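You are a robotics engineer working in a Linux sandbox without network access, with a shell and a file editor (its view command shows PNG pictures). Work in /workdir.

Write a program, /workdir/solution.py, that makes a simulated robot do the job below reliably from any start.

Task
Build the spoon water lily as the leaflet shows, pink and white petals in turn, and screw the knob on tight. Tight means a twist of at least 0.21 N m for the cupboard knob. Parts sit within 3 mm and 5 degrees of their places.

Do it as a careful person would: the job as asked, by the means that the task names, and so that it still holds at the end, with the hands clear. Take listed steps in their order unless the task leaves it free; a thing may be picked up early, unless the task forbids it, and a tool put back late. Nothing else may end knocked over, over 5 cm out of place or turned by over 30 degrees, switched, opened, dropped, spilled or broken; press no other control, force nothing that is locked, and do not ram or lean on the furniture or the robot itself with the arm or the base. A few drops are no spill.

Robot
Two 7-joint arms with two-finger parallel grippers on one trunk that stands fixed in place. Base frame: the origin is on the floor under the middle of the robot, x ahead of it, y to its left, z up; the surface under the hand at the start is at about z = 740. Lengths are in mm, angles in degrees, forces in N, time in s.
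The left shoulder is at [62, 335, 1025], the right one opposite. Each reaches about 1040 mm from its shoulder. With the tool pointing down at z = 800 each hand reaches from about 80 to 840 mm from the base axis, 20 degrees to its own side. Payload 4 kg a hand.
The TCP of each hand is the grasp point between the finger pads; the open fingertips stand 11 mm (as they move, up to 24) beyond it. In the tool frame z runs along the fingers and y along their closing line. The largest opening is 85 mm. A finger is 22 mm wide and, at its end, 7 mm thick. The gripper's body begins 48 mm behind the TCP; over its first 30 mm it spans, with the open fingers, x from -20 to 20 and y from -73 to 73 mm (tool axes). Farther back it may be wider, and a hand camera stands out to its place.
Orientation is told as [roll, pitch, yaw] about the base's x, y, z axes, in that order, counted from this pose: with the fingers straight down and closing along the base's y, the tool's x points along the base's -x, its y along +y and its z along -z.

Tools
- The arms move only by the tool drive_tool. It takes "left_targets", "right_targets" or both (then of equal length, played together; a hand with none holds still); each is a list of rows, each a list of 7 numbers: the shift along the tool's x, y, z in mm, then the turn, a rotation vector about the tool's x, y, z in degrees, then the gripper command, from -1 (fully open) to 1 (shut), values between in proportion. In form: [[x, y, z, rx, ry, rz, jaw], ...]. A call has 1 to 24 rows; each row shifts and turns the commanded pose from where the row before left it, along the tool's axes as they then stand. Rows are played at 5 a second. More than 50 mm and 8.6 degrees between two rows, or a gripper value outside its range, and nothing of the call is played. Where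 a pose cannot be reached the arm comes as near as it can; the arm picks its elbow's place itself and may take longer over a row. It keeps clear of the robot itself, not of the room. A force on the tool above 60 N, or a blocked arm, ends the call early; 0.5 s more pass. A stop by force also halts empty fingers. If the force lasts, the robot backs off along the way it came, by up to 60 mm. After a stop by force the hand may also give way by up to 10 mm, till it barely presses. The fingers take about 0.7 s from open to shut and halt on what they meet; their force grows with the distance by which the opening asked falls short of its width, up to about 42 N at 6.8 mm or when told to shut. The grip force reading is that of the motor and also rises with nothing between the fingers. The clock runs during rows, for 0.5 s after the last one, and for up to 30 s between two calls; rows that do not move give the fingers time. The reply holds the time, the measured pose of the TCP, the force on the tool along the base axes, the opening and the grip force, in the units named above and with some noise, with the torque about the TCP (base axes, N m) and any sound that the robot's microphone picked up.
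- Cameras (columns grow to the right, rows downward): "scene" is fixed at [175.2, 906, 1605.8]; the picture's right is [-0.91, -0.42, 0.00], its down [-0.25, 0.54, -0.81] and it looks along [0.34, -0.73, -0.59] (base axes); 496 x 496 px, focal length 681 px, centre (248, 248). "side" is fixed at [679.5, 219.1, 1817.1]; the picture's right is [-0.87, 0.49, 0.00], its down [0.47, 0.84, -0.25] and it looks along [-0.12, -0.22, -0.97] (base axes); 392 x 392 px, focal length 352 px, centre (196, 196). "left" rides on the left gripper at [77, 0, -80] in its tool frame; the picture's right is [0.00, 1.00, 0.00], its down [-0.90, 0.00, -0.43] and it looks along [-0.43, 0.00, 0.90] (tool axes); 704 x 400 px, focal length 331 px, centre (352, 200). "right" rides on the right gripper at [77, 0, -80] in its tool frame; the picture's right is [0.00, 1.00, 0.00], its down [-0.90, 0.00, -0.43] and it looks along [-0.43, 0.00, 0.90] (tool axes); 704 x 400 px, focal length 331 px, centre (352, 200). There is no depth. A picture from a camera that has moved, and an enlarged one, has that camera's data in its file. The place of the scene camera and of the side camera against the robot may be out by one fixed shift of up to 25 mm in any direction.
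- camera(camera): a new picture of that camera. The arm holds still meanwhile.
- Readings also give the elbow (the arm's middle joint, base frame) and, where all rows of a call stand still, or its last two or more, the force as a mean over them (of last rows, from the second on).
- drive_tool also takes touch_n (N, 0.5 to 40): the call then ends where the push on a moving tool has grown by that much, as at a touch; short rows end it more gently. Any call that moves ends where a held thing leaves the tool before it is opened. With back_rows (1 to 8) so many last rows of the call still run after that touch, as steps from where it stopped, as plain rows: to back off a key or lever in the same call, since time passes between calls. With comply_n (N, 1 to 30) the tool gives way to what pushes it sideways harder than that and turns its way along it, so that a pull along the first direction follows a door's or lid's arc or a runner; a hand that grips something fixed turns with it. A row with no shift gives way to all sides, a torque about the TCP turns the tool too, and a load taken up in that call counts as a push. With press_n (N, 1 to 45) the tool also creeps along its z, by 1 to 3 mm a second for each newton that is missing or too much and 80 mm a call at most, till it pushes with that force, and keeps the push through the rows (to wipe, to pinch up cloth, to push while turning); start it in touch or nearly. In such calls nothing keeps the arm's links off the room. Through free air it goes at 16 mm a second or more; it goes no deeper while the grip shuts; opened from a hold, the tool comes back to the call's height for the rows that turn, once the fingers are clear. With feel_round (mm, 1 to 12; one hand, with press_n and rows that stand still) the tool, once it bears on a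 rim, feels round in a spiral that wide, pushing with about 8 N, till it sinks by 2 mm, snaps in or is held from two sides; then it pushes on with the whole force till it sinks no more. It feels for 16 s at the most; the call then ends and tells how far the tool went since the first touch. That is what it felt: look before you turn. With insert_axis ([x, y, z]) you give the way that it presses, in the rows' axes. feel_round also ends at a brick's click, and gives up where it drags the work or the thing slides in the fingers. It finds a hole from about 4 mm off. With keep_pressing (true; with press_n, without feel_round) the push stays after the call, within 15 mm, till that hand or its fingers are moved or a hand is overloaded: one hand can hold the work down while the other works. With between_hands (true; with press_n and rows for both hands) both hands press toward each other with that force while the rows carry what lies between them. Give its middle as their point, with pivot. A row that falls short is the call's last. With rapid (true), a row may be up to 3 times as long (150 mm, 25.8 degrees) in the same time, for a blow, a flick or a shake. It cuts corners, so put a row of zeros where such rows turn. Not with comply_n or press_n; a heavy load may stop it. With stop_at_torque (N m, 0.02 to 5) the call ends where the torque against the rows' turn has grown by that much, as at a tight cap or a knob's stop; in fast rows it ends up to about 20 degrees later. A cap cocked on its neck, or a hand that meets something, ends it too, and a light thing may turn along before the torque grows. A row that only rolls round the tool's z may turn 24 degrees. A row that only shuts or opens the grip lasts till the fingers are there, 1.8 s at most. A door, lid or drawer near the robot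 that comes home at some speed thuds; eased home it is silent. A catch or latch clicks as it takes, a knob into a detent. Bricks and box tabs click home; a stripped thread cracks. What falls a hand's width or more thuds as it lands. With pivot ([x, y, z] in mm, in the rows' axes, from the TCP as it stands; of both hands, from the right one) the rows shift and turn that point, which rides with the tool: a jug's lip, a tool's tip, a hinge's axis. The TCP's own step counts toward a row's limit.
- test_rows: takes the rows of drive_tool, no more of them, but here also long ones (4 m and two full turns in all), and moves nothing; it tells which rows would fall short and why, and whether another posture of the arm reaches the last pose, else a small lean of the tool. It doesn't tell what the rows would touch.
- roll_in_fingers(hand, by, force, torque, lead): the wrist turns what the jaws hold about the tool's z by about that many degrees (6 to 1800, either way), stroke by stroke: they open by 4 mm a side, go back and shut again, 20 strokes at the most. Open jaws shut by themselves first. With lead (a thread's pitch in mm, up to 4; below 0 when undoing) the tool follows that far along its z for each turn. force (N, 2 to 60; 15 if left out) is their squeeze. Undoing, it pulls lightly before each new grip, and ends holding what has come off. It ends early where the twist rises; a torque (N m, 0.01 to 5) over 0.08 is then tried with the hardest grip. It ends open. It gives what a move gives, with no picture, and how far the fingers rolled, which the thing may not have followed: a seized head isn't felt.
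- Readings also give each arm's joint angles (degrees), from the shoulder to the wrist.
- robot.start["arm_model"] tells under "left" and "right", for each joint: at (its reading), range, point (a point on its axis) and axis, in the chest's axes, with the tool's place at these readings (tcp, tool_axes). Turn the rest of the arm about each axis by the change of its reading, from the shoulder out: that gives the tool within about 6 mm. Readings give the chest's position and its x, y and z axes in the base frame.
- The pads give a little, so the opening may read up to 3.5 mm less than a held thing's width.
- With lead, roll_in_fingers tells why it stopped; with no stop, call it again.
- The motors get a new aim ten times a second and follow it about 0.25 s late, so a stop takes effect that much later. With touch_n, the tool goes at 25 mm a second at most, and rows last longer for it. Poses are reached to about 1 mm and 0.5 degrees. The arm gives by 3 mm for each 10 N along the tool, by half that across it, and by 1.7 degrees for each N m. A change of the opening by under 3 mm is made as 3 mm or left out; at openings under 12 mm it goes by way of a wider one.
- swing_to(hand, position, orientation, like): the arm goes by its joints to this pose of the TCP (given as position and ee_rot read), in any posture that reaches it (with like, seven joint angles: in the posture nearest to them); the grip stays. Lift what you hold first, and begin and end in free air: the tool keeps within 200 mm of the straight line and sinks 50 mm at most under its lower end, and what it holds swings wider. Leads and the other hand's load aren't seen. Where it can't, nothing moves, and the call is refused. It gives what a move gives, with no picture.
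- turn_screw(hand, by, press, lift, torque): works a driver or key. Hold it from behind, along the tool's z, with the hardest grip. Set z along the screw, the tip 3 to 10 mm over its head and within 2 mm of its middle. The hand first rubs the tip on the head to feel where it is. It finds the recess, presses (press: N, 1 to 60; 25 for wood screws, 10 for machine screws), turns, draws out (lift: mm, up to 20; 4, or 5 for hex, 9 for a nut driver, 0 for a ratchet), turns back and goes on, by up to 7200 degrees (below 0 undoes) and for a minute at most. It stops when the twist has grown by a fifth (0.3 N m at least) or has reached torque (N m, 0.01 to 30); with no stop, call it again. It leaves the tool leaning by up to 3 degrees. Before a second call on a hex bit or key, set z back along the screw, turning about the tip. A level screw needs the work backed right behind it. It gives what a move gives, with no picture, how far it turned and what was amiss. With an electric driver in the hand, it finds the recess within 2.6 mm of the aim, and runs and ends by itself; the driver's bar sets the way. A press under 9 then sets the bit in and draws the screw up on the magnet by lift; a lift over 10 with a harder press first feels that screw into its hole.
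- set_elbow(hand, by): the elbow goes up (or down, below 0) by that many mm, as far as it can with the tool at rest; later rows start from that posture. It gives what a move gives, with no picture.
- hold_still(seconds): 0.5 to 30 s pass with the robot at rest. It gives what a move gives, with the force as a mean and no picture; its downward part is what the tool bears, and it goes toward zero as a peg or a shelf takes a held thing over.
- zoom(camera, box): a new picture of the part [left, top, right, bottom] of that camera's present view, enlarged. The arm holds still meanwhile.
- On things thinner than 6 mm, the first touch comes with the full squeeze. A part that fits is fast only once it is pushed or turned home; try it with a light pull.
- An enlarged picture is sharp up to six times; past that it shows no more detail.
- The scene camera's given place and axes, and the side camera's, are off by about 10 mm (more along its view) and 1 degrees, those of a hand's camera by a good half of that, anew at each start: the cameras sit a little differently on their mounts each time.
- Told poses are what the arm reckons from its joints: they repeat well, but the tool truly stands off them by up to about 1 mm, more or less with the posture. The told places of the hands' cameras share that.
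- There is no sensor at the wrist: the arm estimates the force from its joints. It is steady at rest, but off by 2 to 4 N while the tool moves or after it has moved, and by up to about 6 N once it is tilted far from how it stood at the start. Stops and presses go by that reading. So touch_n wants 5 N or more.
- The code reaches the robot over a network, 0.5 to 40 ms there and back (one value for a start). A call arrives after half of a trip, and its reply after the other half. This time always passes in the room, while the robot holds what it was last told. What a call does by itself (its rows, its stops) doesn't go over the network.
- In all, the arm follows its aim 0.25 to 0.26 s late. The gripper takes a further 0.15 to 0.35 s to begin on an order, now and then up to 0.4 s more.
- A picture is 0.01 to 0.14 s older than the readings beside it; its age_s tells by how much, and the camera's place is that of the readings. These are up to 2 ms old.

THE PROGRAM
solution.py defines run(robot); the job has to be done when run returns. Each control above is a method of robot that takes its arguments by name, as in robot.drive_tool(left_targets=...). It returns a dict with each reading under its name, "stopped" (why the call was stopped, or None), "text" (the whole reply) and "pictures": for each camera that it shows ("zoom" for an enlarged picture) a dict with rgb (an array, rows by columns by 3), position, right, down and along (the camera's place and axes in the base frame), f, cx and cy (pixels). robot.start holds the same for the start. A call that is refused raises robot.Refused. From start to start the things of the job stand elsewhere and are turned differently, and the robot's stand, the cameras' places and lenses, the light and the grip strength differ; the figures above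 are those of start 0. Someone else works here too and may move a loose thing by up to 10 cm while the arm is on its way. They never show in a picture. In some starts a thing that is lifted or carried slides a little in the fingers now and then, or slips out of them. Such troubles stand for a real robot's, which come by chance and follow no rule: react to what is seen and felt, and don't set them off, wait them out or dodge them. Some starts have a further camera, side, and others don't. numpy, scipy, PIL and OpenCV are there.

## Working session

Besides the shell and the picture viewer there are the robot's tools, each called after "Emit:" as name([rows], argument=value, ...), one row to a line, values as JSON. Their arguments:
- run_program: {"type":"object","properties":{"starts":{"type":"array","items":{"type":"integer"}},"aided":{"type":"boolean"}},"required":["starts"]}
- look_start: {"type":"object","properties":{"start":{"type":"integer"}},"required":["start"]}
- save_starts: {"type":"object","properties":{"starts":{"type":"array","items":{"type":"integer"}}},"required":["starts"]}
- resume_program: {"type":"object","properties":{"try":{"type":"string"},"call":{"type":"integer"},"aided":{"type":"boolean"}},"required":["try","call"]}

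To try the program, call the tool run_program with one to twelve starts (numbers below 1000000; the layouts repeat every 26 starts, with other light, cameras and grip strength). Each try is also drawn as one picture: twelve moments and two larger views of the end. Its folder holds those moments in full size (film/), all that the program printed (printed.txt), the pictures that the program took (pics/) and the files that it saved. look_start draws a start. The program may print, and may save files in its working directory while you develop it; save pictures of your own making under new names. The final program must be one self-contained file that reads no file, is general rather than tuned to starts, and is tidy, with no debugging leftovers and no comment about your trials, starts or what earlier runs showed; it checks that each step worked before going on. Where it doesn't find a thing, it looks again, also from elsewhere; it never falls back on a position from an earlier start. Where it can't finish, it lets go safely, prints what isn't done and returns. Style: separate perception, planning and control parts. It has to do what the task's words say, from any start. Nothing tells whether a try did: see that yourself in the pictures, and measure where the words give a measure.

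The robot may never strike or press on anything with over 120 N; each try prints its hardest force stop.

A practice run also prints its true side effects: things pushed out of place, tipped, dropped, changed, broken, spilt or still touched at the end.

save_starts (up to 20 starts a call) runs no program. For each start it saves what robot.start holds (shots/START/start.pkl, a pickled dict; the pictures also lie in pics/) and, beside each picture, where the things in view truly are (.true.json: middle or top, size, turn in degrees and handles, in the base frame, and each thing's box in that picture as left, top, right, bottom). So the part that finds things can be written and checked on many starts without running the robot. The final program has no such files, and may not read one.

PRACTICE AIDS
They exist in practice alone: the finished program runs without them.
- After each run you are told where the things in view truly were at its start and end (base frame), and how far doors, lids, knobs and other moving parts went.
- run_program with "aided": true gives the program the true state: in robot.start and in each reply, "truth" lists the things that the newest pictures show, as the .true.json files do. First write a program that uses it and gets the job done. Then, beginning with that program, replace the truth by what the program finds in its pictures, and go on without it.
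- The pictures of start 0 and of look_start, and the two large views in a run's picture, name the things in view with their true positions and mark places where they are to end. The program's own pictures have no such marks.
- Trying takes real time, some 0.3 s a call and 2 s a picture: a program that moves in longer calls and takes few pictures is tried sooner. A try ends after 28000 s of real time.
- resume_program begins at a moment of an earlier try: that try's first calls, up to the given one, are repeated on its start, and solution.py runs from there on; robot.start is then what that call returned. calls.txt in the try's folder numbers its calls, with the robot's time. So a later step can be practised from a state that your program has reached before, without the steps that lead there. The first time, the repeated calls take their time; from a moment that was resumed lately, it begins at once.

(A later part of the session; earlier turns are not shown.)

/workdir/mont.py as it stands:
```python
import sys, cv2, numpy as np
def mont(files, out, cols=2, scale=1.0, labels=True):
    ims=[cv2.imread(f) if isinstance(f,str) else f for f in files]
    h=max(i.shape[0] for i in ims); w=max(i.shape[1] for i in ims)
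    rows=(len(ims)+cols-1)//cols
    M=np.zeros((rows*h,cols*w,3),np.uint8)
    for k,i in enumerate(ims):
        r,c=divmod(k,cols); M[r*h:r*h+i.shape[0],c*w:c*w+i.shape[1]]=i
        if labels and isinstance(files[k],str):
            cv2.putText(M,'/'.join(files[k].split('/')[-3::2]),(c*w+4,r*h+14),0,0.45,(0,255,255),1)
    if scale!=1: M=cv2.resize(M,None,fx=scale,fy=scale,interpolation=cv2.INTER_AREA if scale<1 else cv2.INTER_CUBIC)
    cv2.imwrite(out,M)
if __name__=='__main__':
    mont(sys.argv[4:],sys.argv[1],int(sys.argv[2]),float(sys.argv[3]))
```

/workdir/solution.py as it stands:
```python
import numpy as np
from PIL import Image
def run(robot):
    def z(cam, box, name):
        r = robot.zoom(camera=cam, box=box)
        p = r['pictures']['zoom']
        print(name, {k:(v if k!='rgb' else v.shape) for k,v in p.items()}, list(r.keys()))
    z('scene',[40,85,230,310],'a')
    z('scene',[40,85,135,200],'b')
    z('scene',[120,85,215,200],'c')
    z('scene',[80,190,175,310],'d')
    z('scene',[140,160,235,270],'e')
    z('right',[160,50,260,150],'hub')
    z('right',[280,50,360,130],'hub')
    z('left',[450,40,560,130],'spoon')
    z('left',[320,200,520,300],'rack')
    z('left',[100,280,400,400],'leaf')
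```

```bash
cd /workdir; cat > exlib.py <<'EOF'
import numpy as np, time, pickle
from scipy.spatial.transform import Rotation as Rot
np.set_printoptions(precision=2,suppress=True,linewidth=160)
R0=np.diag([-1.,1,-1])
def rpy2R(a): return Rot.from_euler('xyz',a,degrees=True).as_matrix()@R0
def R2rpy(R): return Rot.from_matrix(R@R0.T).as_euler('xyz',degrees=True)
def rot(ax,deg): 
    ax=np.array(ax,float); return Rot.from_rotvec(ax/np.linalg.norm(ax)*np.radians(deg)).as_matrix()
CAMP=np.array([77.,0,-80]); CAMR=np.array([[0,1,0],[-0.9026,0,-0.4305],[-0.4305,0,0.9026]]).T
def look_pose(target,az,el,dist):
    """camera looks toward horizontal direction az, at el below horizontal"""
    a,e=np.radians([az,el])
    al=np.array([np.cos(a)*np.cos(e),np.sin(a)*np.cos(e),-np.sin(e)])
    right=np.array([-np.sin(a),np.cos(a),0]); down=np.cross(al,right)
    Rc=np.c_[right,down,al]; R=Rc@CAMR.T
    R=Rot.from_matrix(R).as_matrix()
    return np.array(target)-al*dist-R@CAMP,R
class Bot:
    def __init__(s,robot):
        s.r=robot; s.last=dict(robot.start); s.jaw={'left':-1,'right':-1}; s.log=[]
    def pose(s,h): return np.array(s.last[h+'_position'],float),rpy2R(s.last[h+'_ee_rot'])
    def call(s,name,**k):
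        t=time.time(); r=getattr(s.r,name)(**k); s.last.update(r); s.dt=time.time()-t
        return r
    def rows(s,h,p,R,step=40,turn=8,jaw=None,frm=None):
        p0,Rr=frm or s.pose(h); p=np.array(p,float)
        rv=Rot.from_matrix(Rr.T@R).as_rotvec()
        n=int(max(1,np.ceil(np.linalg.norm(p-p0)/step),np.ceil(np.degrees(np.linalg.norm(rv))/turn)))
        if jaw is not None: s.jaw[h]=jaw
        out=[]
        for i in range(n):
            Ri=Rr@Rot.from_rotvec(rv*i/n).as_matrix()
            out.append([float(x) for x in (*(Ri.T@(p-p0)/n),*np.degrees(rv/n),s.jaw[h])])
        return out
    def move(s,h,p,R=None,step=40,turn=8,jaw=None,show=True,**k):
        if R is None: R=s.pose(h)[1]
        rows=s.rows(h,p,R,step,turn,jaw)
        for i in range(0,len(rows),24):
            r=s.call('drive_tool',**{h+'_targets':rows[i:i+24]},**k)
            if r['stopped']: break
        if show:
            q,Q=s.pose(h)
            print(h,'t',r['time_s'],'dt %.1f'%s.dt,'pos',q,'err',q-p,'%.2f'%np.degrees(Rot.from_matrix(Q.T@R).magnitude()),'F',r[h+'_force'],'w',r[h+'_width'],'j',r[h+'_joint angles'],r['stopped'],list(r.get('pictures',{})))
        return r
    def grip(s,h,width):
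        s.jaw[h]=float(np.clip(1-2*width/85,-1,1))
        r=s.call('drive_tool',**{h+'_targets':[[0,0,0,0,0,0,s.jaw[h]]]})
        print('grip',width,'->',r[h+'_width'],r[h+'_grip_force'],r[h+'_force'])
        return r
    def zoom(s,h,pt,size,name=''):
        """size: mm of picture height"""
        p,R=s.pose(h); c=CAMR.T@(R.T@(np.array(pt,float)-p)-CAMP)
        f=s.r.start['pictures'][h]['f'] if h in s.r.start.get('pictures',{}) else 331
        u,v=352+f*c[0]/c[2],200+f*c[1]/c[2]; hh=max(f*size/c[2]/2,33.4); hw=hh*704/400
        u=np.clip(u,hw,704-hw); v=np.clip(v,hh,400-hh)
        t=time.time()
        r=s.r.zoom(camera=h,box=[float(u-hw),float(v-hh),float(u+hw),float(v+hh)])
        pic=r['pictures']['zoom']; s.log.append((name,h,p,R,pic)); print('zoom',name,'%.1f'%(time.time()-t),pic['f'])
        return pic
    def save(s,n='log.pkl'): pickle.dump(s.log,open(n,'wb'))
EOF
cat > ex1.py <<'EOF'
def run(robot):
    b=Bot(robot)
    sp=[414,233,748]
    r=b.move('left',*look_pose(sp,0,90,220)); print(r['text'])
    b.zoom('left',sp,70,'soup')
    for az,el in [(16,60),(16,30),(16,15),(60,30),(106,30),(106,60),(-74,45)]:
        p,R=look_pose(sp,az,el,260)
        if p[2]<800: print('low',p); continue
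        b.move('left',p,R); b.zoom('left',sp,70,'soup')
    b.save()
EOF
cat exlib.py ex1.py > solution.py; python3 - <<'EOF'
from exlib import *
for az,el in [(16,60),(16,30),(16,15),(60,30),(106,30),(106,60),(-74,45)]:
    p,R=look_pose([414,233,748],az,el,260); print(p,R2rpy(R),p+R@CAMP)
EOF
```

```text
[368.86 220.06 899.46] [ 0.  -4.5 16. ] [289.04 197.17 973.17]
[302.11 200.92 855.68] [  0.  -34.5  16. ] [197.56 170.94 878.  ]
[279.13 194.33 821.89] [  0.  -49.5  16. ] [172.59 163.78 815.29]
[355.8  132.2  855.68] [  0.  -34.5  60. ] [301.42  38.   878.  ]
[446.08 121.11 855.68] [ -0.  -34.5 106. ] [476.06  16.56 878.  ]
[426.94 187.86 899.46] [  0.   -4.5 106. ] [449.83 108.04 973.17]
[390.69 314.28 882.14] [  0.  -19.5 -74. ] [363.32 409.73 931.85]
```

Emit:
run_program(starts=[0])

```text
start 0: the program ran to its end; ended at 17 s after 16 calls; force stops 0; side effects: none; picture: runs/006_start0/film.png
truly, at the start (base frame, mm): lily stand middle [654.0, -133.0, 795.0], turned -77.0 degrees; tart tin middle [396.0, -260.0, 748.0], turned -119.0 degrees; large hub middle [503.0, -536.0, 756.0], turned 174.0 degrees; soup spoon middle [414.0, 233.0, 743.0], turned -74.0 degrees; soup spoon middle [589.0, 327.0, 743.0], turned -172.0 degrees; soup spoon middle [501.0, -61.0, 743.0], turned -147.0 degrees; soup spoon middle [524.0, 128.0, 743.0], turned -85.0 degrees; soup spoon middle [662.0, 211.0, 763.0], turned -110.0 degrees; soup spoon middle [759.0, 260.0, 743.0], turned 110.0 degrees; soup spoon middle [822.0, 147.0, 743.0], turned 163.0 degrees; soup spoon middle [736.0, 2.0, 743.0], turned 116.0 degrees; small hub middle [479.0, -406.0, 761.0], turned -51.0 degrees; teaspoon middle [729.0, -423.0, 760.0], turned -156.0 degrees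; teaspoon middle [721.0, -294.0, 760.0], turned -86.0 degrees; teaspoon middle [868.0, -415.0, 742.0], turned 50.0 degrees; teaspoon middle [768.0, -370.0, 742.0], turned 12.0 degrees
truly, at the end (base frame, mm): lily stand middle [654.0, -133.0, 795.0], turned -77.0 degrees; tart tin middle [396.0, -260.0, 748.0], turned -119.0 degrees; large hub middle [503.0, -536.0, 756.0], turned 174.0 degrees; soup spoon middle [414.0, 233.0, 743.0], turned -74.0 degrees; soup spoon middle [589.0, 327.0, 743.0], turned -172.0 degrees; soup spoon middle [501.0, -61.0, 743.0], turned -147.0 degrees; soup spoon middle [524.0, 128.0, 743.0], turned -85.0 degrees; soup spoon middle [662.0, 211.0, 763.0], turned -110.0 degrees; soup spoon middle [759.0, 260.0, 743.0], turned 110.0 degrees; soup spoon middle [822.0, 147.0, 743.0], turned 163.0 degrees; soup spoon middle [736.0, 2.0, 743.0], turned 116.0 degrees; small hub middle [479.0, -406.0, 761.0], turned -51.0 degrees; teaspoon middle [729.0, -423.0, 760.0], turned -156.0 degrees; teaspoon middle [721.0, -294.0, 760.0], turned -86.0 degrees; teaspoon middle [868.0, -415.0, 742.0], turned 50.0 degrees; teaspoon middle [768.0, -370.0, 742.0], turned 12.0 degrees
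left t 1.9 dt 0.9 pos [449.1 233.1 862.9] err [0.04 0.1  0.26] 0.22 F [0.9, 0.0, 2.1] w 85.2 j [0.9, 43.9, -16.3, 85.0, 4.9, 77.3, 162.7] None []
time_s: 1.9
left_position: [449.1, 233.1, 862.9]
left_ee_rot: [0.0, 25.6, -0.2]
left_force: [0.9, 0.0, 2.1]
left_ft_torque: [0.12, 0.04, 0.2]
left_width: 85.2
left_grip_force: 0.0
left_joint angles: [0.9, 43.9, -16.3, 85.0, 4.9, 77.3, 162.7]
left_elbow: [350.1, 331.1, 1329.0]
right_position: [510.7, -370.7, 1069.2]
right_ee_rot: [-0.1, -0.2, 0.1]
right_force: [-2.7, 1.8, 0.1]
right_ft_torque: [-0.14, -0.32, 0.06]
right_width: 85.2
right_grip_force: 0.1
right_joint angles: [33.7, 27.5, 63.6, 79.8, -24.4, 87.3, -151.7]
right_elbow: [231.0, -226.9, 1396.0]
left joints allow a turn about the tool's z of: [60.0, -360.0]
chest position: [0.1, 0.1, 1024.9]
chest axes: [[1.0, 0.0, 0.0], [0.0, 1.0, 0.0], [0.0, 0.0, 1.0]]
zoom soup 0.5 1258.0
left t 3.6 dt 0.8 pos [368.9 219.4 899.3] err [ 0.04 -0.66 -0.16] 0.37 F [0.6, 0.6, 2.3] w 85.2 j [10.4, 13.2, -13.9, 123.6, 9.4, 40.2, 133.0] None []
zoom soup 0.5 1483.4
left t 5.7 dt 1.1 pos [321.7 206.7 869.2] err [19.59  5.78 13.52] 8.80 F [-1.1, -1.0, 2.5] w 85.2 j [51.1, 11.6, 1.2, 145.2, 63.6, 26.0, 55.3] None []
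zoom soup 0.7 1463.6
left t 6.7 dt 0.5 pos [321.3 206.1 867.9] err [42.17 11.77 46.01] 23.80 F [-0.2, -1.7, 1.8] w 85.2 j [41.4, 12.4, -10.3, 144.9, 66.1, 28.4, 51.9] None []
zoom soup 0.4 1460.5
left t 8.4 dt 0.8 pos [355.2 132.  855.2] err [-0.6  -0.2  -0.48] 0.46 F [0.9, -1.9, 1.5] w 85.2 j [53.1, 34.6, -8.6, 112.5, 39.9, 60.4, 29.9] None []
zoom soup 0.5 1485.1
left t 10.1 dt 0.8 pos [446.7 119.9 856.2] err [ 0.62 -1.21  0.52] 0.32 F [-0.9, -0.3, 1.5] w 85.2 j [40.2, 50.0, -1.4, 75.9, 19.1, 84.6, 25.8] None []
zoom soup 0.5 1492.6
left t 11.5 dt 0.6 pos [426.3 188.8 900.1] err [-0.64  0.94  0.64] 0.39 F [-0.3, -0.2, 1.5] w 85.2 j [17.3, 23.7, -8.7, 106.7, 8.7, 52.9, 43.6] None []
zoom soup 0.6 1486.0
left t 17.3 dt 2.6 pos [391.4 314.2 882.3] err [ 0.71 -0.08  0.16] 0.40 F [0.5, -0.4, 1.7] w 85.2 j [-50.0, 96.2, -130.1, 124.9, 71.9, 106.3, 175.5] None []
zoom soup 0.7 1484.1
```

```bash
cd /workdir; ls runs/006_start0 runs/006_start0/pics | head -60; cat runs/006_start0/calls.txt | cut -c1-200; python3 mont.py v/a.png 2 1 runs/006_start0/pics/*_zoom.png
```

```text
runs/006_start0:
calls.txt
film
film.png
log.pkl
pics
printed.txt
solution.py

runs/006_start0/pics:
000_left.json
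000_left.png
000_right.json
000_right.png
000_scene.json
000_scene.png
000_side.json
000_side.png
002_zoom.json
002_zoom.png
004_zoom.json
004_zoom.png
007_zoom.json
007_zoom.png
009_zoom.json
009_zoom.png
011_zoom.json
011_zoom.png
013_zoom.json
013_zoom.png
016_zoom.json
016_zoom.png
019_zoom.json
019_zoom.png
1 1.9 s drive_tool
2 1.9 s zoom
3 3.6 s drive_tool
4 3.6 s zoom
5 5.7 s drive_tool
6 5.7 s zoom
7 6.7 s drive_tool
8 6.7 s zoom
9 8.4 s drive_tool
10 8.4 s zoom
11 10.1 s drive_tool
12 10.1 s zoom
13 11.5 s drive_tool
14 11.5 s zoom
15 17.3 s drive_tool
16 17.3 s zoom
```

View /workdir/v/a.png

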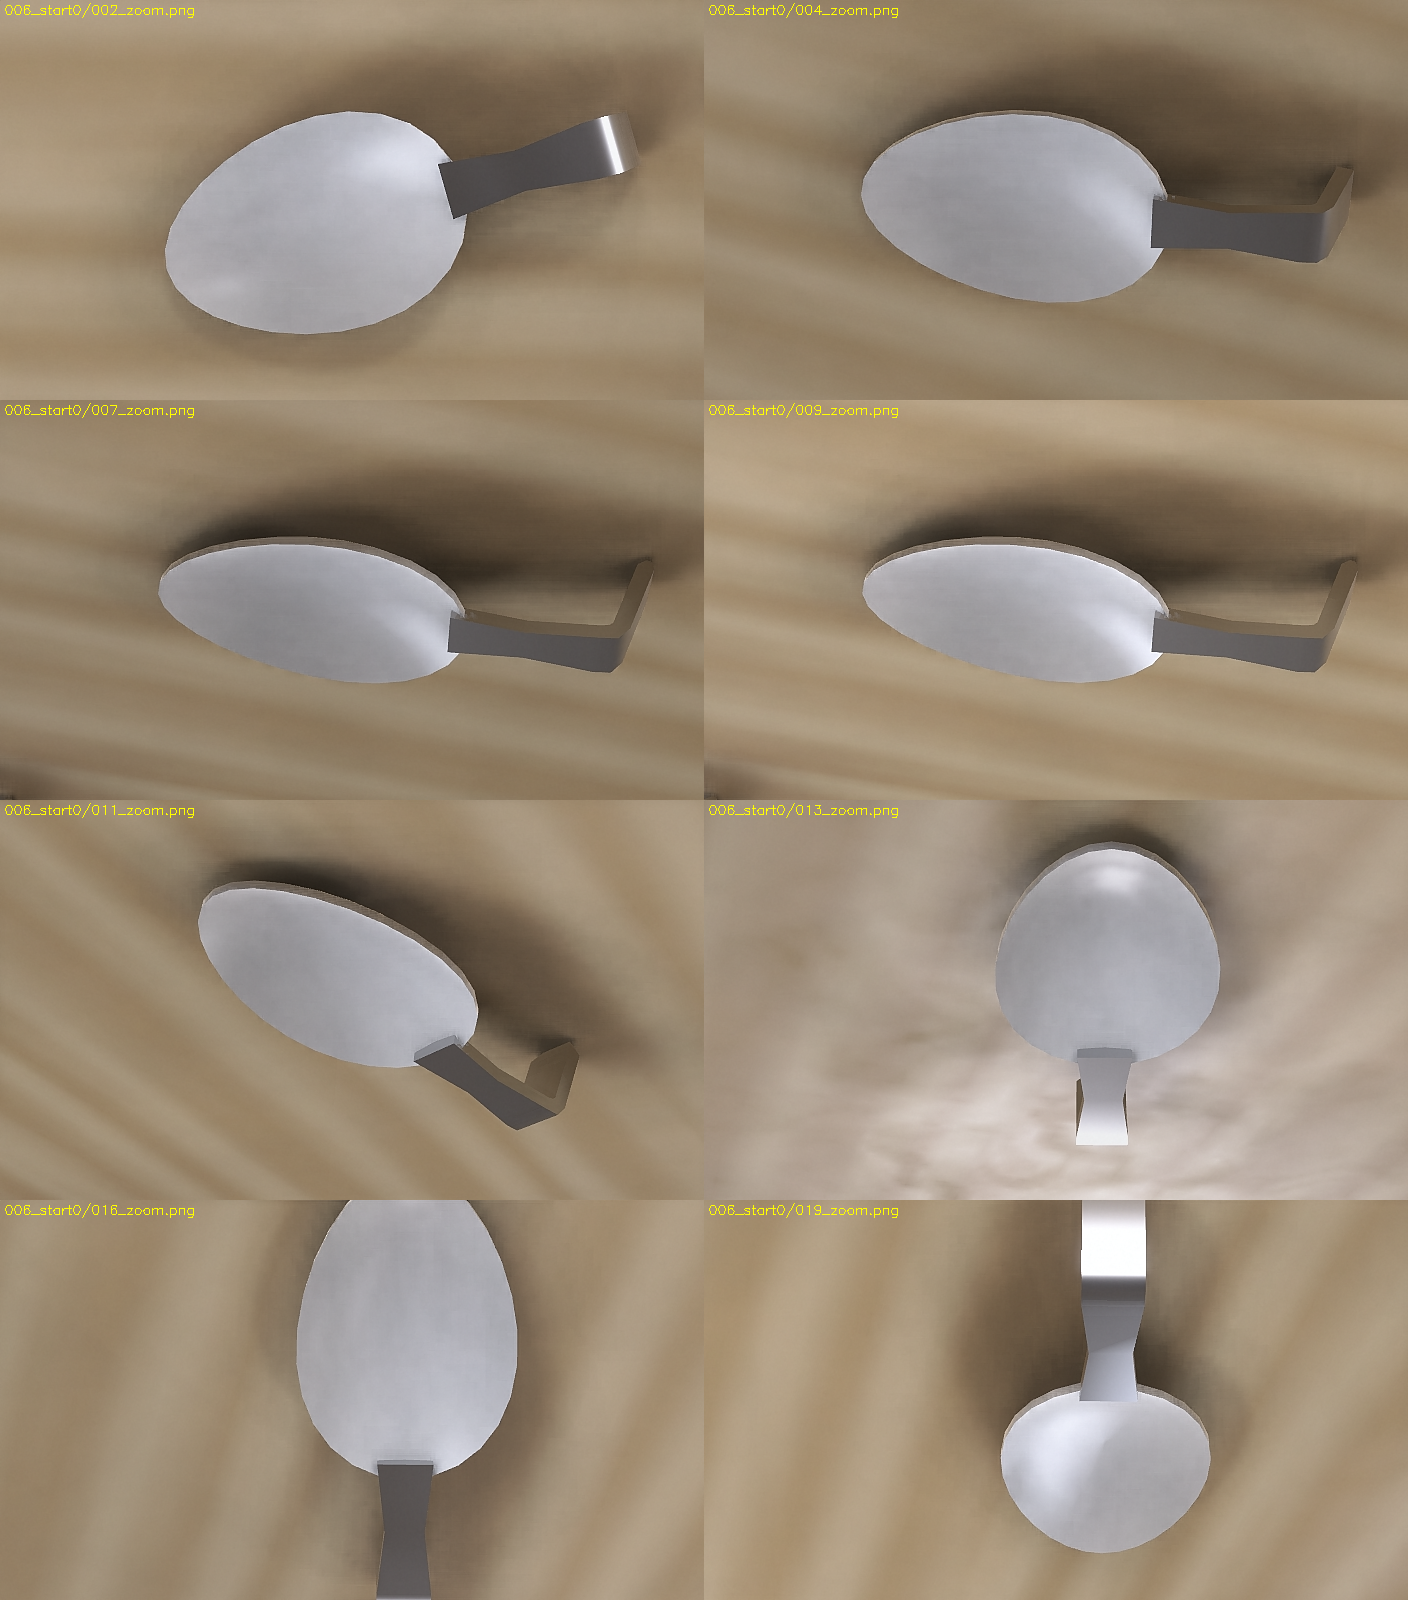

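View /workdir/runs/006_start0/film.png

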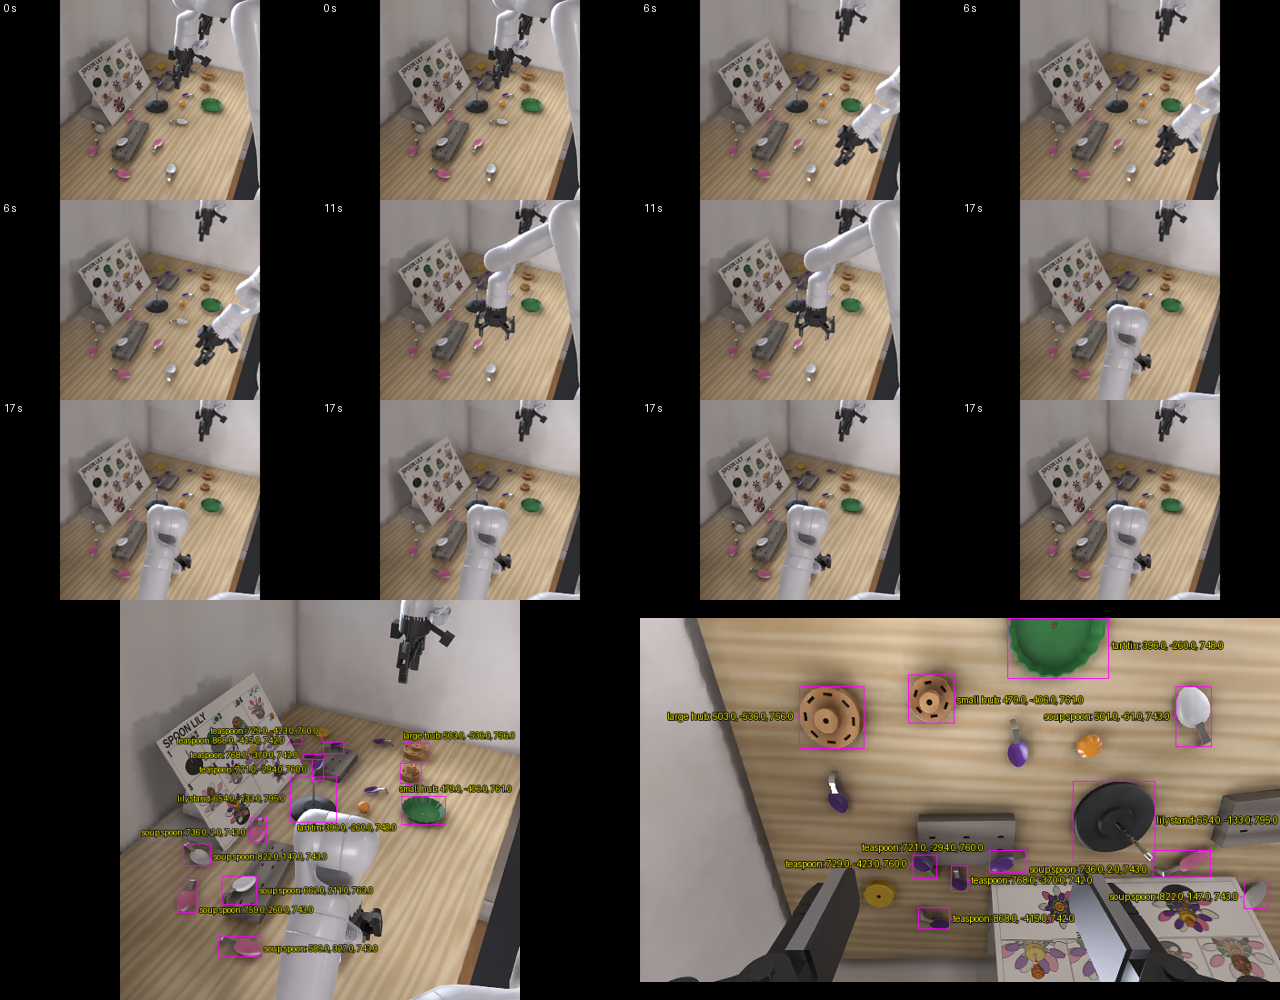

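```bash
cd /workdir; cat >> exlib.py <<'EOF'

def rodr(axis,ang):
    K=np.array([[0,-axis[2],axis[1]],[axis[2],0,-axis[0]],[-axis[1],axis[0],0]])
    a=np.asarray(ang)[...,None,None]
    return np.eye(3)+np.sin(a)*K+(1-np.cos(a))*(K@K)
class Kin:
    def __init__(s,start,h):
        m=start['arm_model'][h]; C=np.array(start['chest axes']).T; c=np.array(start['chest position'])
        s.at=np.array(m['at']); s.lim=np.array(m['range']); s.pt=np.array(m['point'])@C.T+c; s.ax=np.array(m['axis'])@C.T
        s.ax/=np.linalg.norm(s.ax,axis=1)[:,None]
        s.tcp=C@np.array(m['tcp'])+c; s.R=C@np.array(m['tool_axes']).T; s.h=h
    def fk(s,q):
        q=np.atleast_2d(q); n=len(q); R=np.tile(np.eye(3),(n,1,1)); t=np.zeros((n,3)); P=[];A=[]
        for i in range(7):
            P.append(R@s.pt[i]+t); A.append(R@s.ax[i])
            R=R@rodr(s.ax[i],np.radians(q[:,i]-s.at[i])); t=P[-1]-R@s.pt[i]
        return R@s.tcp+t,R@s.R,np.stack(P,1),np.stack(A,1)
    def ik(s,p,R,j3s=(0,-20,20,-40,40)):
        sg=1 if s.h=='left' else -1
        w=p-R[:,2]*310-s.pt[1]; az=np.degrees(np.arctan2(w[1],w[0]))
        q=np.array([[-sg*az,40,j3,70,0,70,j7] for j3 in j3s for j7 in (-120,0,120)],float)
        for it in range(40):
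            x,X,P,A=s.fk(q)
            e=np.c_[(p-x)/300,Rot.from_matrix(R@X.transpose(0,2,1)).as_rotvec()]
            J=np.concatenate([np.cross(A,x[:,None]-P)/300,A],2).transpose(0,2,1); J[:,:,2]=0
            d=(J.transpose(0,2,1)@np.linalg.solve(J@J.transpose(0,2,1)+1e-3*np.eye(6),e[...,None]))[...,0]
            d*=np.minimum(1,0.5/(np.abs(d).max(1)+1e-9))[:,None]
            q=(q+np.degrees(d)+180)%360-180
        ok=(np.abs(e).max(1)<3e-3)&(q>s.lim[:,0]+4).all(1)&(q<s.lim[:,1]-4).all(1)
        if not ok.any(): return None
        q=q[ok]; return q[np.argmin(np.abs(q[:,2])+0.2*np.abs(q[:,4]))]
def swing(b,h,p,R,show=True):
    k=Kin(b.r.start if 'arm_model' in b.r.start else START,h); q=k.ik(np.array(p,float),R)
    if q is None: print('no ik',p,R2rpy(R)); return None
    try: r=b.call('swing_to',hand=h,position=[float(x) for x in p],orientation=[float(x) for x in R2rpy(R)],like=[float(x) for x in q])
    except b.r.Refused as e: print('refused',e); return None
    x,X=b.pose(h)
    if show: print(h,'swing t',r['time_s'],'dt %.1f'%b.dt,'err',x-p,'%.2f'%np.degrees(Rot.from_matrix(X.T@R).magnitude()),'q',q.round(),'dq',(np.array(r[h+'_joint angles'])-q).round(),r['stopped'] or '')
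    return r
EOF
cat > ex2.py <<'EOF'
def run(robot):
    b=Bot(robot)
    swing(b,'left',[350,450,1050],rpy2R([0,0,90]))
    def views(name,pt,size,vs,h='right'):
        for az,el,d in vs:
            p,R=look_pose(pt,az,el,d)
            up=p+[0,0,0]; up[2]=max(p[2],1000)
            cur,Rc=b.pose(h)
            b.move(h,[cur[0],cur[1],max(cur[2],950)],show=False)
            if swing(b,h,up,R,show=True) is None: continue
            b.move(h,p,R,show=False); b.call('hold_still',seconds=0.5); b.zoom(h,pt,size,name)
    views('large',[503,-536,756],100,[(0,90,250),(90,90,250),(180,80,250),(-90,80,250),(0,55,250),(-60,45,250),(60,60,250),(-80,25,330)])
    views('small',[479,-406,761],80,[(0,90,250),(-90,45,250),(-90,25,330)])
    views('tin',[396,-260,748],130,[(0,90,250),(-90,45,280),(-90,25,330)])
    views('knob',[543,-212,750],50,[(0,90,250),(-90,45,280),(-50,25,330)])
    views('tea',[545,-312,748],60,[(0,90,250),(-90,45,280),(-90,25,330),(0,45,250),(90,45,250)])
    views('disc',[790,-515,748],60,[(0,70,250),(0,35,280)])
    views('stand',[654,-133,795],140,[(10,70,330),(20,25,330)])
    b.zoom('right',[654,-133,845],30,'rod')
    views('leaf',[900,-110,860],330,[(5,35,400)])
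    for y in (-230,-110,10):
        for z in (800,900): b.zoom('right',[850+(z-800)*.6,y,z],130,'leaf')
    b.save()
EOF
cat exlib.py ex2.py > solution.py; python3 - <<'EOF'
from exlib import *
import pickle
st=pickle.load(open('shots/0/start.pkl','rb'))
def bp(p,u,v,z):
    d=p['along']+p['right']*(u-p['cx'])/p['f']+p['down']*(v-p['cy'])/p['f']; return p['position']+d*(z-p['position'][2])/d[2]
P=st['pictures']['right']
print(bp(P,494,140,755),bp(P,415,145,748),bp(P,262,304,750),bp(P,388,290,740),bp(P,660,286,740),bp(P,503,60,740))
k=Kin(st,'left'); print(k.fk([0.9, 43.9, -16.3, 85.0, 4.9, 77.3, 162.7])[0], k.ik(np.array([449.1,233,863]),rpy2R([0,25.6,0])))
EOF
```

```text
[ 543.07 -199.52  755.  ] [ 551.39 -293.52  748.  ] [ 808.23 -513.8   750.  ] [ 788.29 -315.29  740.  ] [779.36 108.57 740.  ] [ 454.22 -199.94  740.  ]
[[449.74 233.91 862.66]] [ -1.12  44.44 -20.    84.96   6.98  77.51 160.5 ]
```

```bash
cd /workdir; sed -i 's/\[543,-212,750\]/[543,-200,752]/; s/\[545,-312,748\]/[537,-295,748]/; s/\[790,-515,748\]/[808,-514,748]/' ex2.py; cat exlib.py ex2.py > solution.py
```

```text
(no output)
```

Emit:
run_program(starts=[0])

```text
start 0: the program ran to its end; ended at 268 s after 131 calls; force stops 0; side effects: none; picture: runs/007_start0/film.png
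truly, at the start (base frame, mm): lily stand middle [654.0, -133.0, 795.0], turned -77.0 degrees; tart tin middle [396.0, -260.0, 748.0], turned -119.0 degrees; large hub middle [503.0, -536.0, 756.0], turned 174.0 degrees; soup spoon middle [414.0, 233.0, 743.0], turned -74.0 degrees; soup spoon middle [589.0, 327.0, 743.0], turned -172.0 degrees; soup spoon middle [501.0, -61.0, 743.0], turned -147.0 degrees; soup spoon middle [524.0, 128.0, 743.0], turned -85.0 degrees; soup spoon middle [662.0, 211.0, 763.0], turned -110.0 degrees; soup spoon middle [759.0, 260.0, 743.0], turned 110.0 degrees; soup spoon middle [822.0, 147.0, 743.0], turned 163.0 degrees; soup spoon middle [736.0, 2.0, 743.0], turned 116.0 degrees; small hub middle [479.0, -406.0, 761.0], turned -51.0 degrees; teaspoon middle [729.0, -423.0, 760.0], turned -156.0 degrees; teaspoon middle [721.0, -294.0, 760.0], turned -86.0 degrees; teaspoon middle [868.0, -415.0, 742.0], turned 50.0 degrees; teaspoon middle [768.0, -370.0, 742.0], turned 12.0 degrees
truly, at the end (base frame, mm): lily stand middle [654.0, -133.0, 795.0], turned -77.0 degrees; tart tin middle [396.0, -260.0, 748.0], turned -119.0 degrees; large hub middle [503.0, -536.0, 756.0], turned 174.0 degrees; soup spoon middle [414.0, 233.0, 743.0], turned -74.0 degrees; soup spoon middle [589.0, 327.0, 743.0], turned -172.0 degrees; soup spoon middle [501.0, -61.0, 743.0], turned -147.0 degrees; soup spoon middle [524.0, 128.0, 743.0], turned -85.0 degrees; soup spoon middle [662.0, 211.0, 763.0], turned -110.0 degrees; soup spoon middle [759.0, 260.0, 743.0], turned 110.0 degrees; soup spoon middle [822.0, 147.0, 743.0], turned 163.0 degrees; soup spoon middle [736.0, 2.0, 743.0], turned 116.0 degrees; small hub middle [479.0, -406.0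, 761.0], turned -51.0 degrees; teaspoon middle [729.0, -423.0, 760.0], turned -156.0 degrees; teaspoon middle [721.0, -294.0, 760.0], turned -86.0 degrees; teaspoon middle [868.0, -415.0, 742.0], turned 50.0 degrees; teaspoon middle [768.0, -370.0, 742.0], turned 12.0 degrees
om small 0.5 1249.4
right swing t 120.7 dt 5.4 err [-0.5   0.31 -0.1 ] 0.22 q [14. 20.  0. 94. 20. 72. 69.] dq [ 0. -0. -0.  0.  0. -0. -0.] 
zoom small 0.5 1250.1
right swing t 125.8 dt 1.0 err [-0.4   0.22  0.2 ] 0.37 q [36. 34.  0. 81. 31. 91. 47.] dq [ 0. -0.  0. -0. -0.  0.  0.] 
zoom small 0.5 1645.6
right swing t 135.9 dt 2.8 err [0.04 0.   0.3 ] 0.14 q [ -4.  32. -20.  79.   4.  95. 164.] dq [-1.  0. -2. -0.  1.  0. -1.] 
zoom tin 0.5 768.2
right swing t 145.6 dt 2.5 err [0.  0.5 0.4] 0.22 q [39. 20.  0. 94. 15. 79. 47.] dq [ 0.  0.  1. -0. -0.  0.  0.] 
zoom tin 0.5 859.6
right swing t 151.0 dt 1.0 err [0.3  0.42 0.  ] 0.27 q [ 53.  40.   0.  70.  23. 102.  35.] dq [-0. -0. -1. -0.  0. -0. -0.] 
zoom tin 0.7 1013.2
no ik [ 578.06 -200.   1000.  ] [ 0.  25.5  0. ]
right swing t 156.8 dt 0.9 err [-0.1 -0.3 -0.1] 0.15 q [34. 41.  0. 58. 16. 92. 55.] dq [-1.  0. -1. -0.  1.  0. -0.] 
zoom knob 0.5 1982.5
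right swing t 161.8 dt 1.0 err [-0.45  0.39  0.1 ] 0.31 q [61. 30.  0. 89. 37. 80. 56.] dq [-1. -0. -2.  0.  1.  0. -1.] 
zoom knob 0.5 1982.5
no ik [ 572.06 -295.   1000.  ] [ 0.  25.5  0. ]
right swing t 168.0 dt 1.0 err [ 0.  -0.9 -0.3] 0.28 q [26. 33.  0. 73. 18. 83. 60.] dq [ 0. -0.  0.  0. -0. -0.  0.] 
zoom tea 0.5 1871.0
right swing t 173.3 dt 1.1 err [0.1  0.02 0.  ] 0.25 q [ 41.  51.   0.  49.  30. 107.  51.] dq [ 0. -0.  0.  0. -0. -0.  0.] 
zoom tea 0.5 1983.1
right swing t 183.6 dt 2.9 err [ 0.39 -0.2   0.  ] 0.19 q [-12.   4. -20. 115.   6.  42. 169.] dq [-0.  0.  0. -0. -0.  0.  0.] 
zoom tea 0.5 1672.5
right swing t 199.1 dt 5.8 err [ 0.2  -0.11  0.4 ] 0.28 q [-17.  29.   0.  80. -19.  78. -68.] dq [ 1. -0.  1.  0. -0.  0.  0.] 
zoom tea 0.6 1659.4
no ik [ 791.47 -514.   1000.  ] [0.  5.5 0. ]
right swing t 208.0 dt 2.5 err [ 0.55  0.2  -0.1 ] 0.17 q [ -21.   31.    0.   81.  -16.   41. -149.] dq [ 2. -0.  4.  0. -3.  0.  2.] 
zoom disc 0.6 1872.7
right swing t 227.6 dt 7.7 err [0.22 0.32 0.11] 0.28 q [ 11.  46. -20.  44.  13.  97. 165.] dq [-0. -0. -1.  0.  1. -0. -0.] 
zoom stand 0.5 943.9
right swing t 247.0 dt 6.8 err [ 0.4  -0.03 -0.1 ] 0.22 q [  15.    1.    0.  131.  -17.   10. -159.] dq [ 4. -0.  4. -0.  2.  0. -2.] 
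zoom stand 0.5 943.1
zoom rod 0.4 1983.1
right swing t 266.0 dt 7.3 err [-0.39  0.18  0.08] 0.33 q [ 22.  28.   0.  75.  11.  49. 158.] dq [-1. -0. -2.  0.  1. -0. -1.] 
zoom leaf 0.5 484.4
zoom leaf 0.4 1183.5
zoom leaf 0.3 1155.9
zoom leaf 0.3 1211.1
zoom leaf 0.4 1183.8
zoom leaf 0.3 1238.8
zoom leaf 0.3 1211.1
```

```bash
cd /workdir; head -22 runs/007_start0/printed.txt | cut -c1-150; python3 - <<'EOF'
import pickle,cv2
from mont import mont
L=pickle.load(open('runs/007_start0/log.pkl','rb'))
print([(i,l[0]) for i,l in enumerate(L)])
im=[l[4]['rgb'][:,:,::-1].copy() for l in L]
for i,m in enumerate(im): cv2.putText(m,str(i),(160,20),0,0.6,(0,255,255),2)
n=[l[0] for l in L]
mont([m[:,152:552] for m,k in zip(im,n) if k in('large','small','tin')],'v/a.png',4)
mont([m[:,152:552] for m,k in zip(im,n) if k in('knob','tea','disc','stand','rod')],'v/b.png',4)
mont([m for m,k in zip(im,n) if k in('leaf',)],'v/c.png',2)
EOF
```

```text
left swing t 2.7 dt 1.2 err [-0.3 -0.1  0. ] 0.14 q [-23.   2.   0. 104.   0.  74. 113.] dq [ 7. -0.  7.  0. -0. -0.  0.] 
right swing t 6.1 dt 1.3 err [-0.26  0.    0.1 ] 0.10 q [ -13.   52.   20.   40.   -4.  113. -152.] dq [ 0.  0.  1. -0. -1.  0.  0.] 
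zoom large 0.6 1000.5
right swing t 12.7 dt 1.7 err [0.1  0.54 0.6 ] 0.35 q [ -5.  22.   0.  93.  28.  65. -97.] dq [ 2.  0.  2. -0. -1.  0.  0.] 
zoom large 0.5 997.5
right swing t 23.4 dt 3.3 err [-0.19  0.2   0.1 ] 0.38 q [-31.  17.   0.  98. -10.  53.  36.] dq [-0. -0. -1. -0.  1.  0. -1.] 
zoom large 0.5 1000.2
right swing t 31.7 dt 2.1 err [ 0.5  -0.19  0.  ] 0.28 q [-34.  33.   0.  72. -13.  84. 126.] dq [-1. -0. -3. -0.  1. -0. -1.] 
zoom large 0.5 1001.3
right swing t 49.2 dt 5.2 err [ 0.55  0.   -0.1 ] 0.16 q [ -32.   15.    0.   99.   -6.   58. -146.] dq [-0.  0. -1. -0.  0.  0. -0.] 
zoom large 0.5 1001.3
right swing t 66.2 dt 4.8 err [ 0.24 -0.51 -0.5 ] 0.31 q [ -8.  11.   0. 107.  20.  52. 117.] dq [-2.  0. -2. -0.  0.  0. -0.] 
zoom large 0.5 1001.1
right swing t 79.9 dt 4.1 err [-0.02 -0.36 -0.2 ] 0.10 q [-33.  26.   0.  81.  -5.  73. -86.] dq [ 1. -0.  2.  0. -1.  0.  1.] 
zoom large 0.5 1001.9
right swing t 90.8 dt 3.1 err [0.28 0.39 0.1 ] 0.21 q [ 25.  22.   0. 103.  40.  72.  57.] dq [-1.  0. -2. -0.  1.  1. -1.] 
zoom large 0.5 1320.7
right swing t 105.3 dt 5.2 err [ 0.04  0.2  -0.1 ] 0.22 q [   1.   43.   20.   59.   -7.  105. -164.] dq [ 1.  0.  2. -0. -1.  0.  1.] 
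zoom small 0.5 1249.4
right swing t 120.7 dt 5.4 err [-0.5   0.31 -0.1 ] 0.22 q [14. 20.  0. 94. 20. 72. 69.] dq [ 0. -0. -0.  0.  0. -0. -0.] 
zoom small 0.5 1250.1
right swing t 125.8 dt 1.0 err [-0.4   0.22  0.2 ] 0.37 q [36. 34.  0. 81. 31. 91. 47.] dq [ 0. -0.  0. -0. -0.  0.  0.] 
[(0, 'large'), (1, 'large'), (2, 'large'), (3, 'large'), (4, 'large'), (5, 'large'), (6, 'large'), (7, 'large'), (8, 'small'), (9, 'small'), (10, 'small'), (11, 'tin'), (12, 'tin'), (13, 'tin'), (14, 'knob'), (15, 'knob'), (16, 'tea'), (17, 'tea'), (18, 'tea'), (19, 'tea'), (20, 'disc'), (21, 'stand'), (22, 'stand'), (23, 'rod'), (24, 'leaf'), (25, 'leaf'), (26, 'leaf'), (27, 'leaf'), (28, 'leaf'), (29, 'leaf'), (30, 'leaf')]
```

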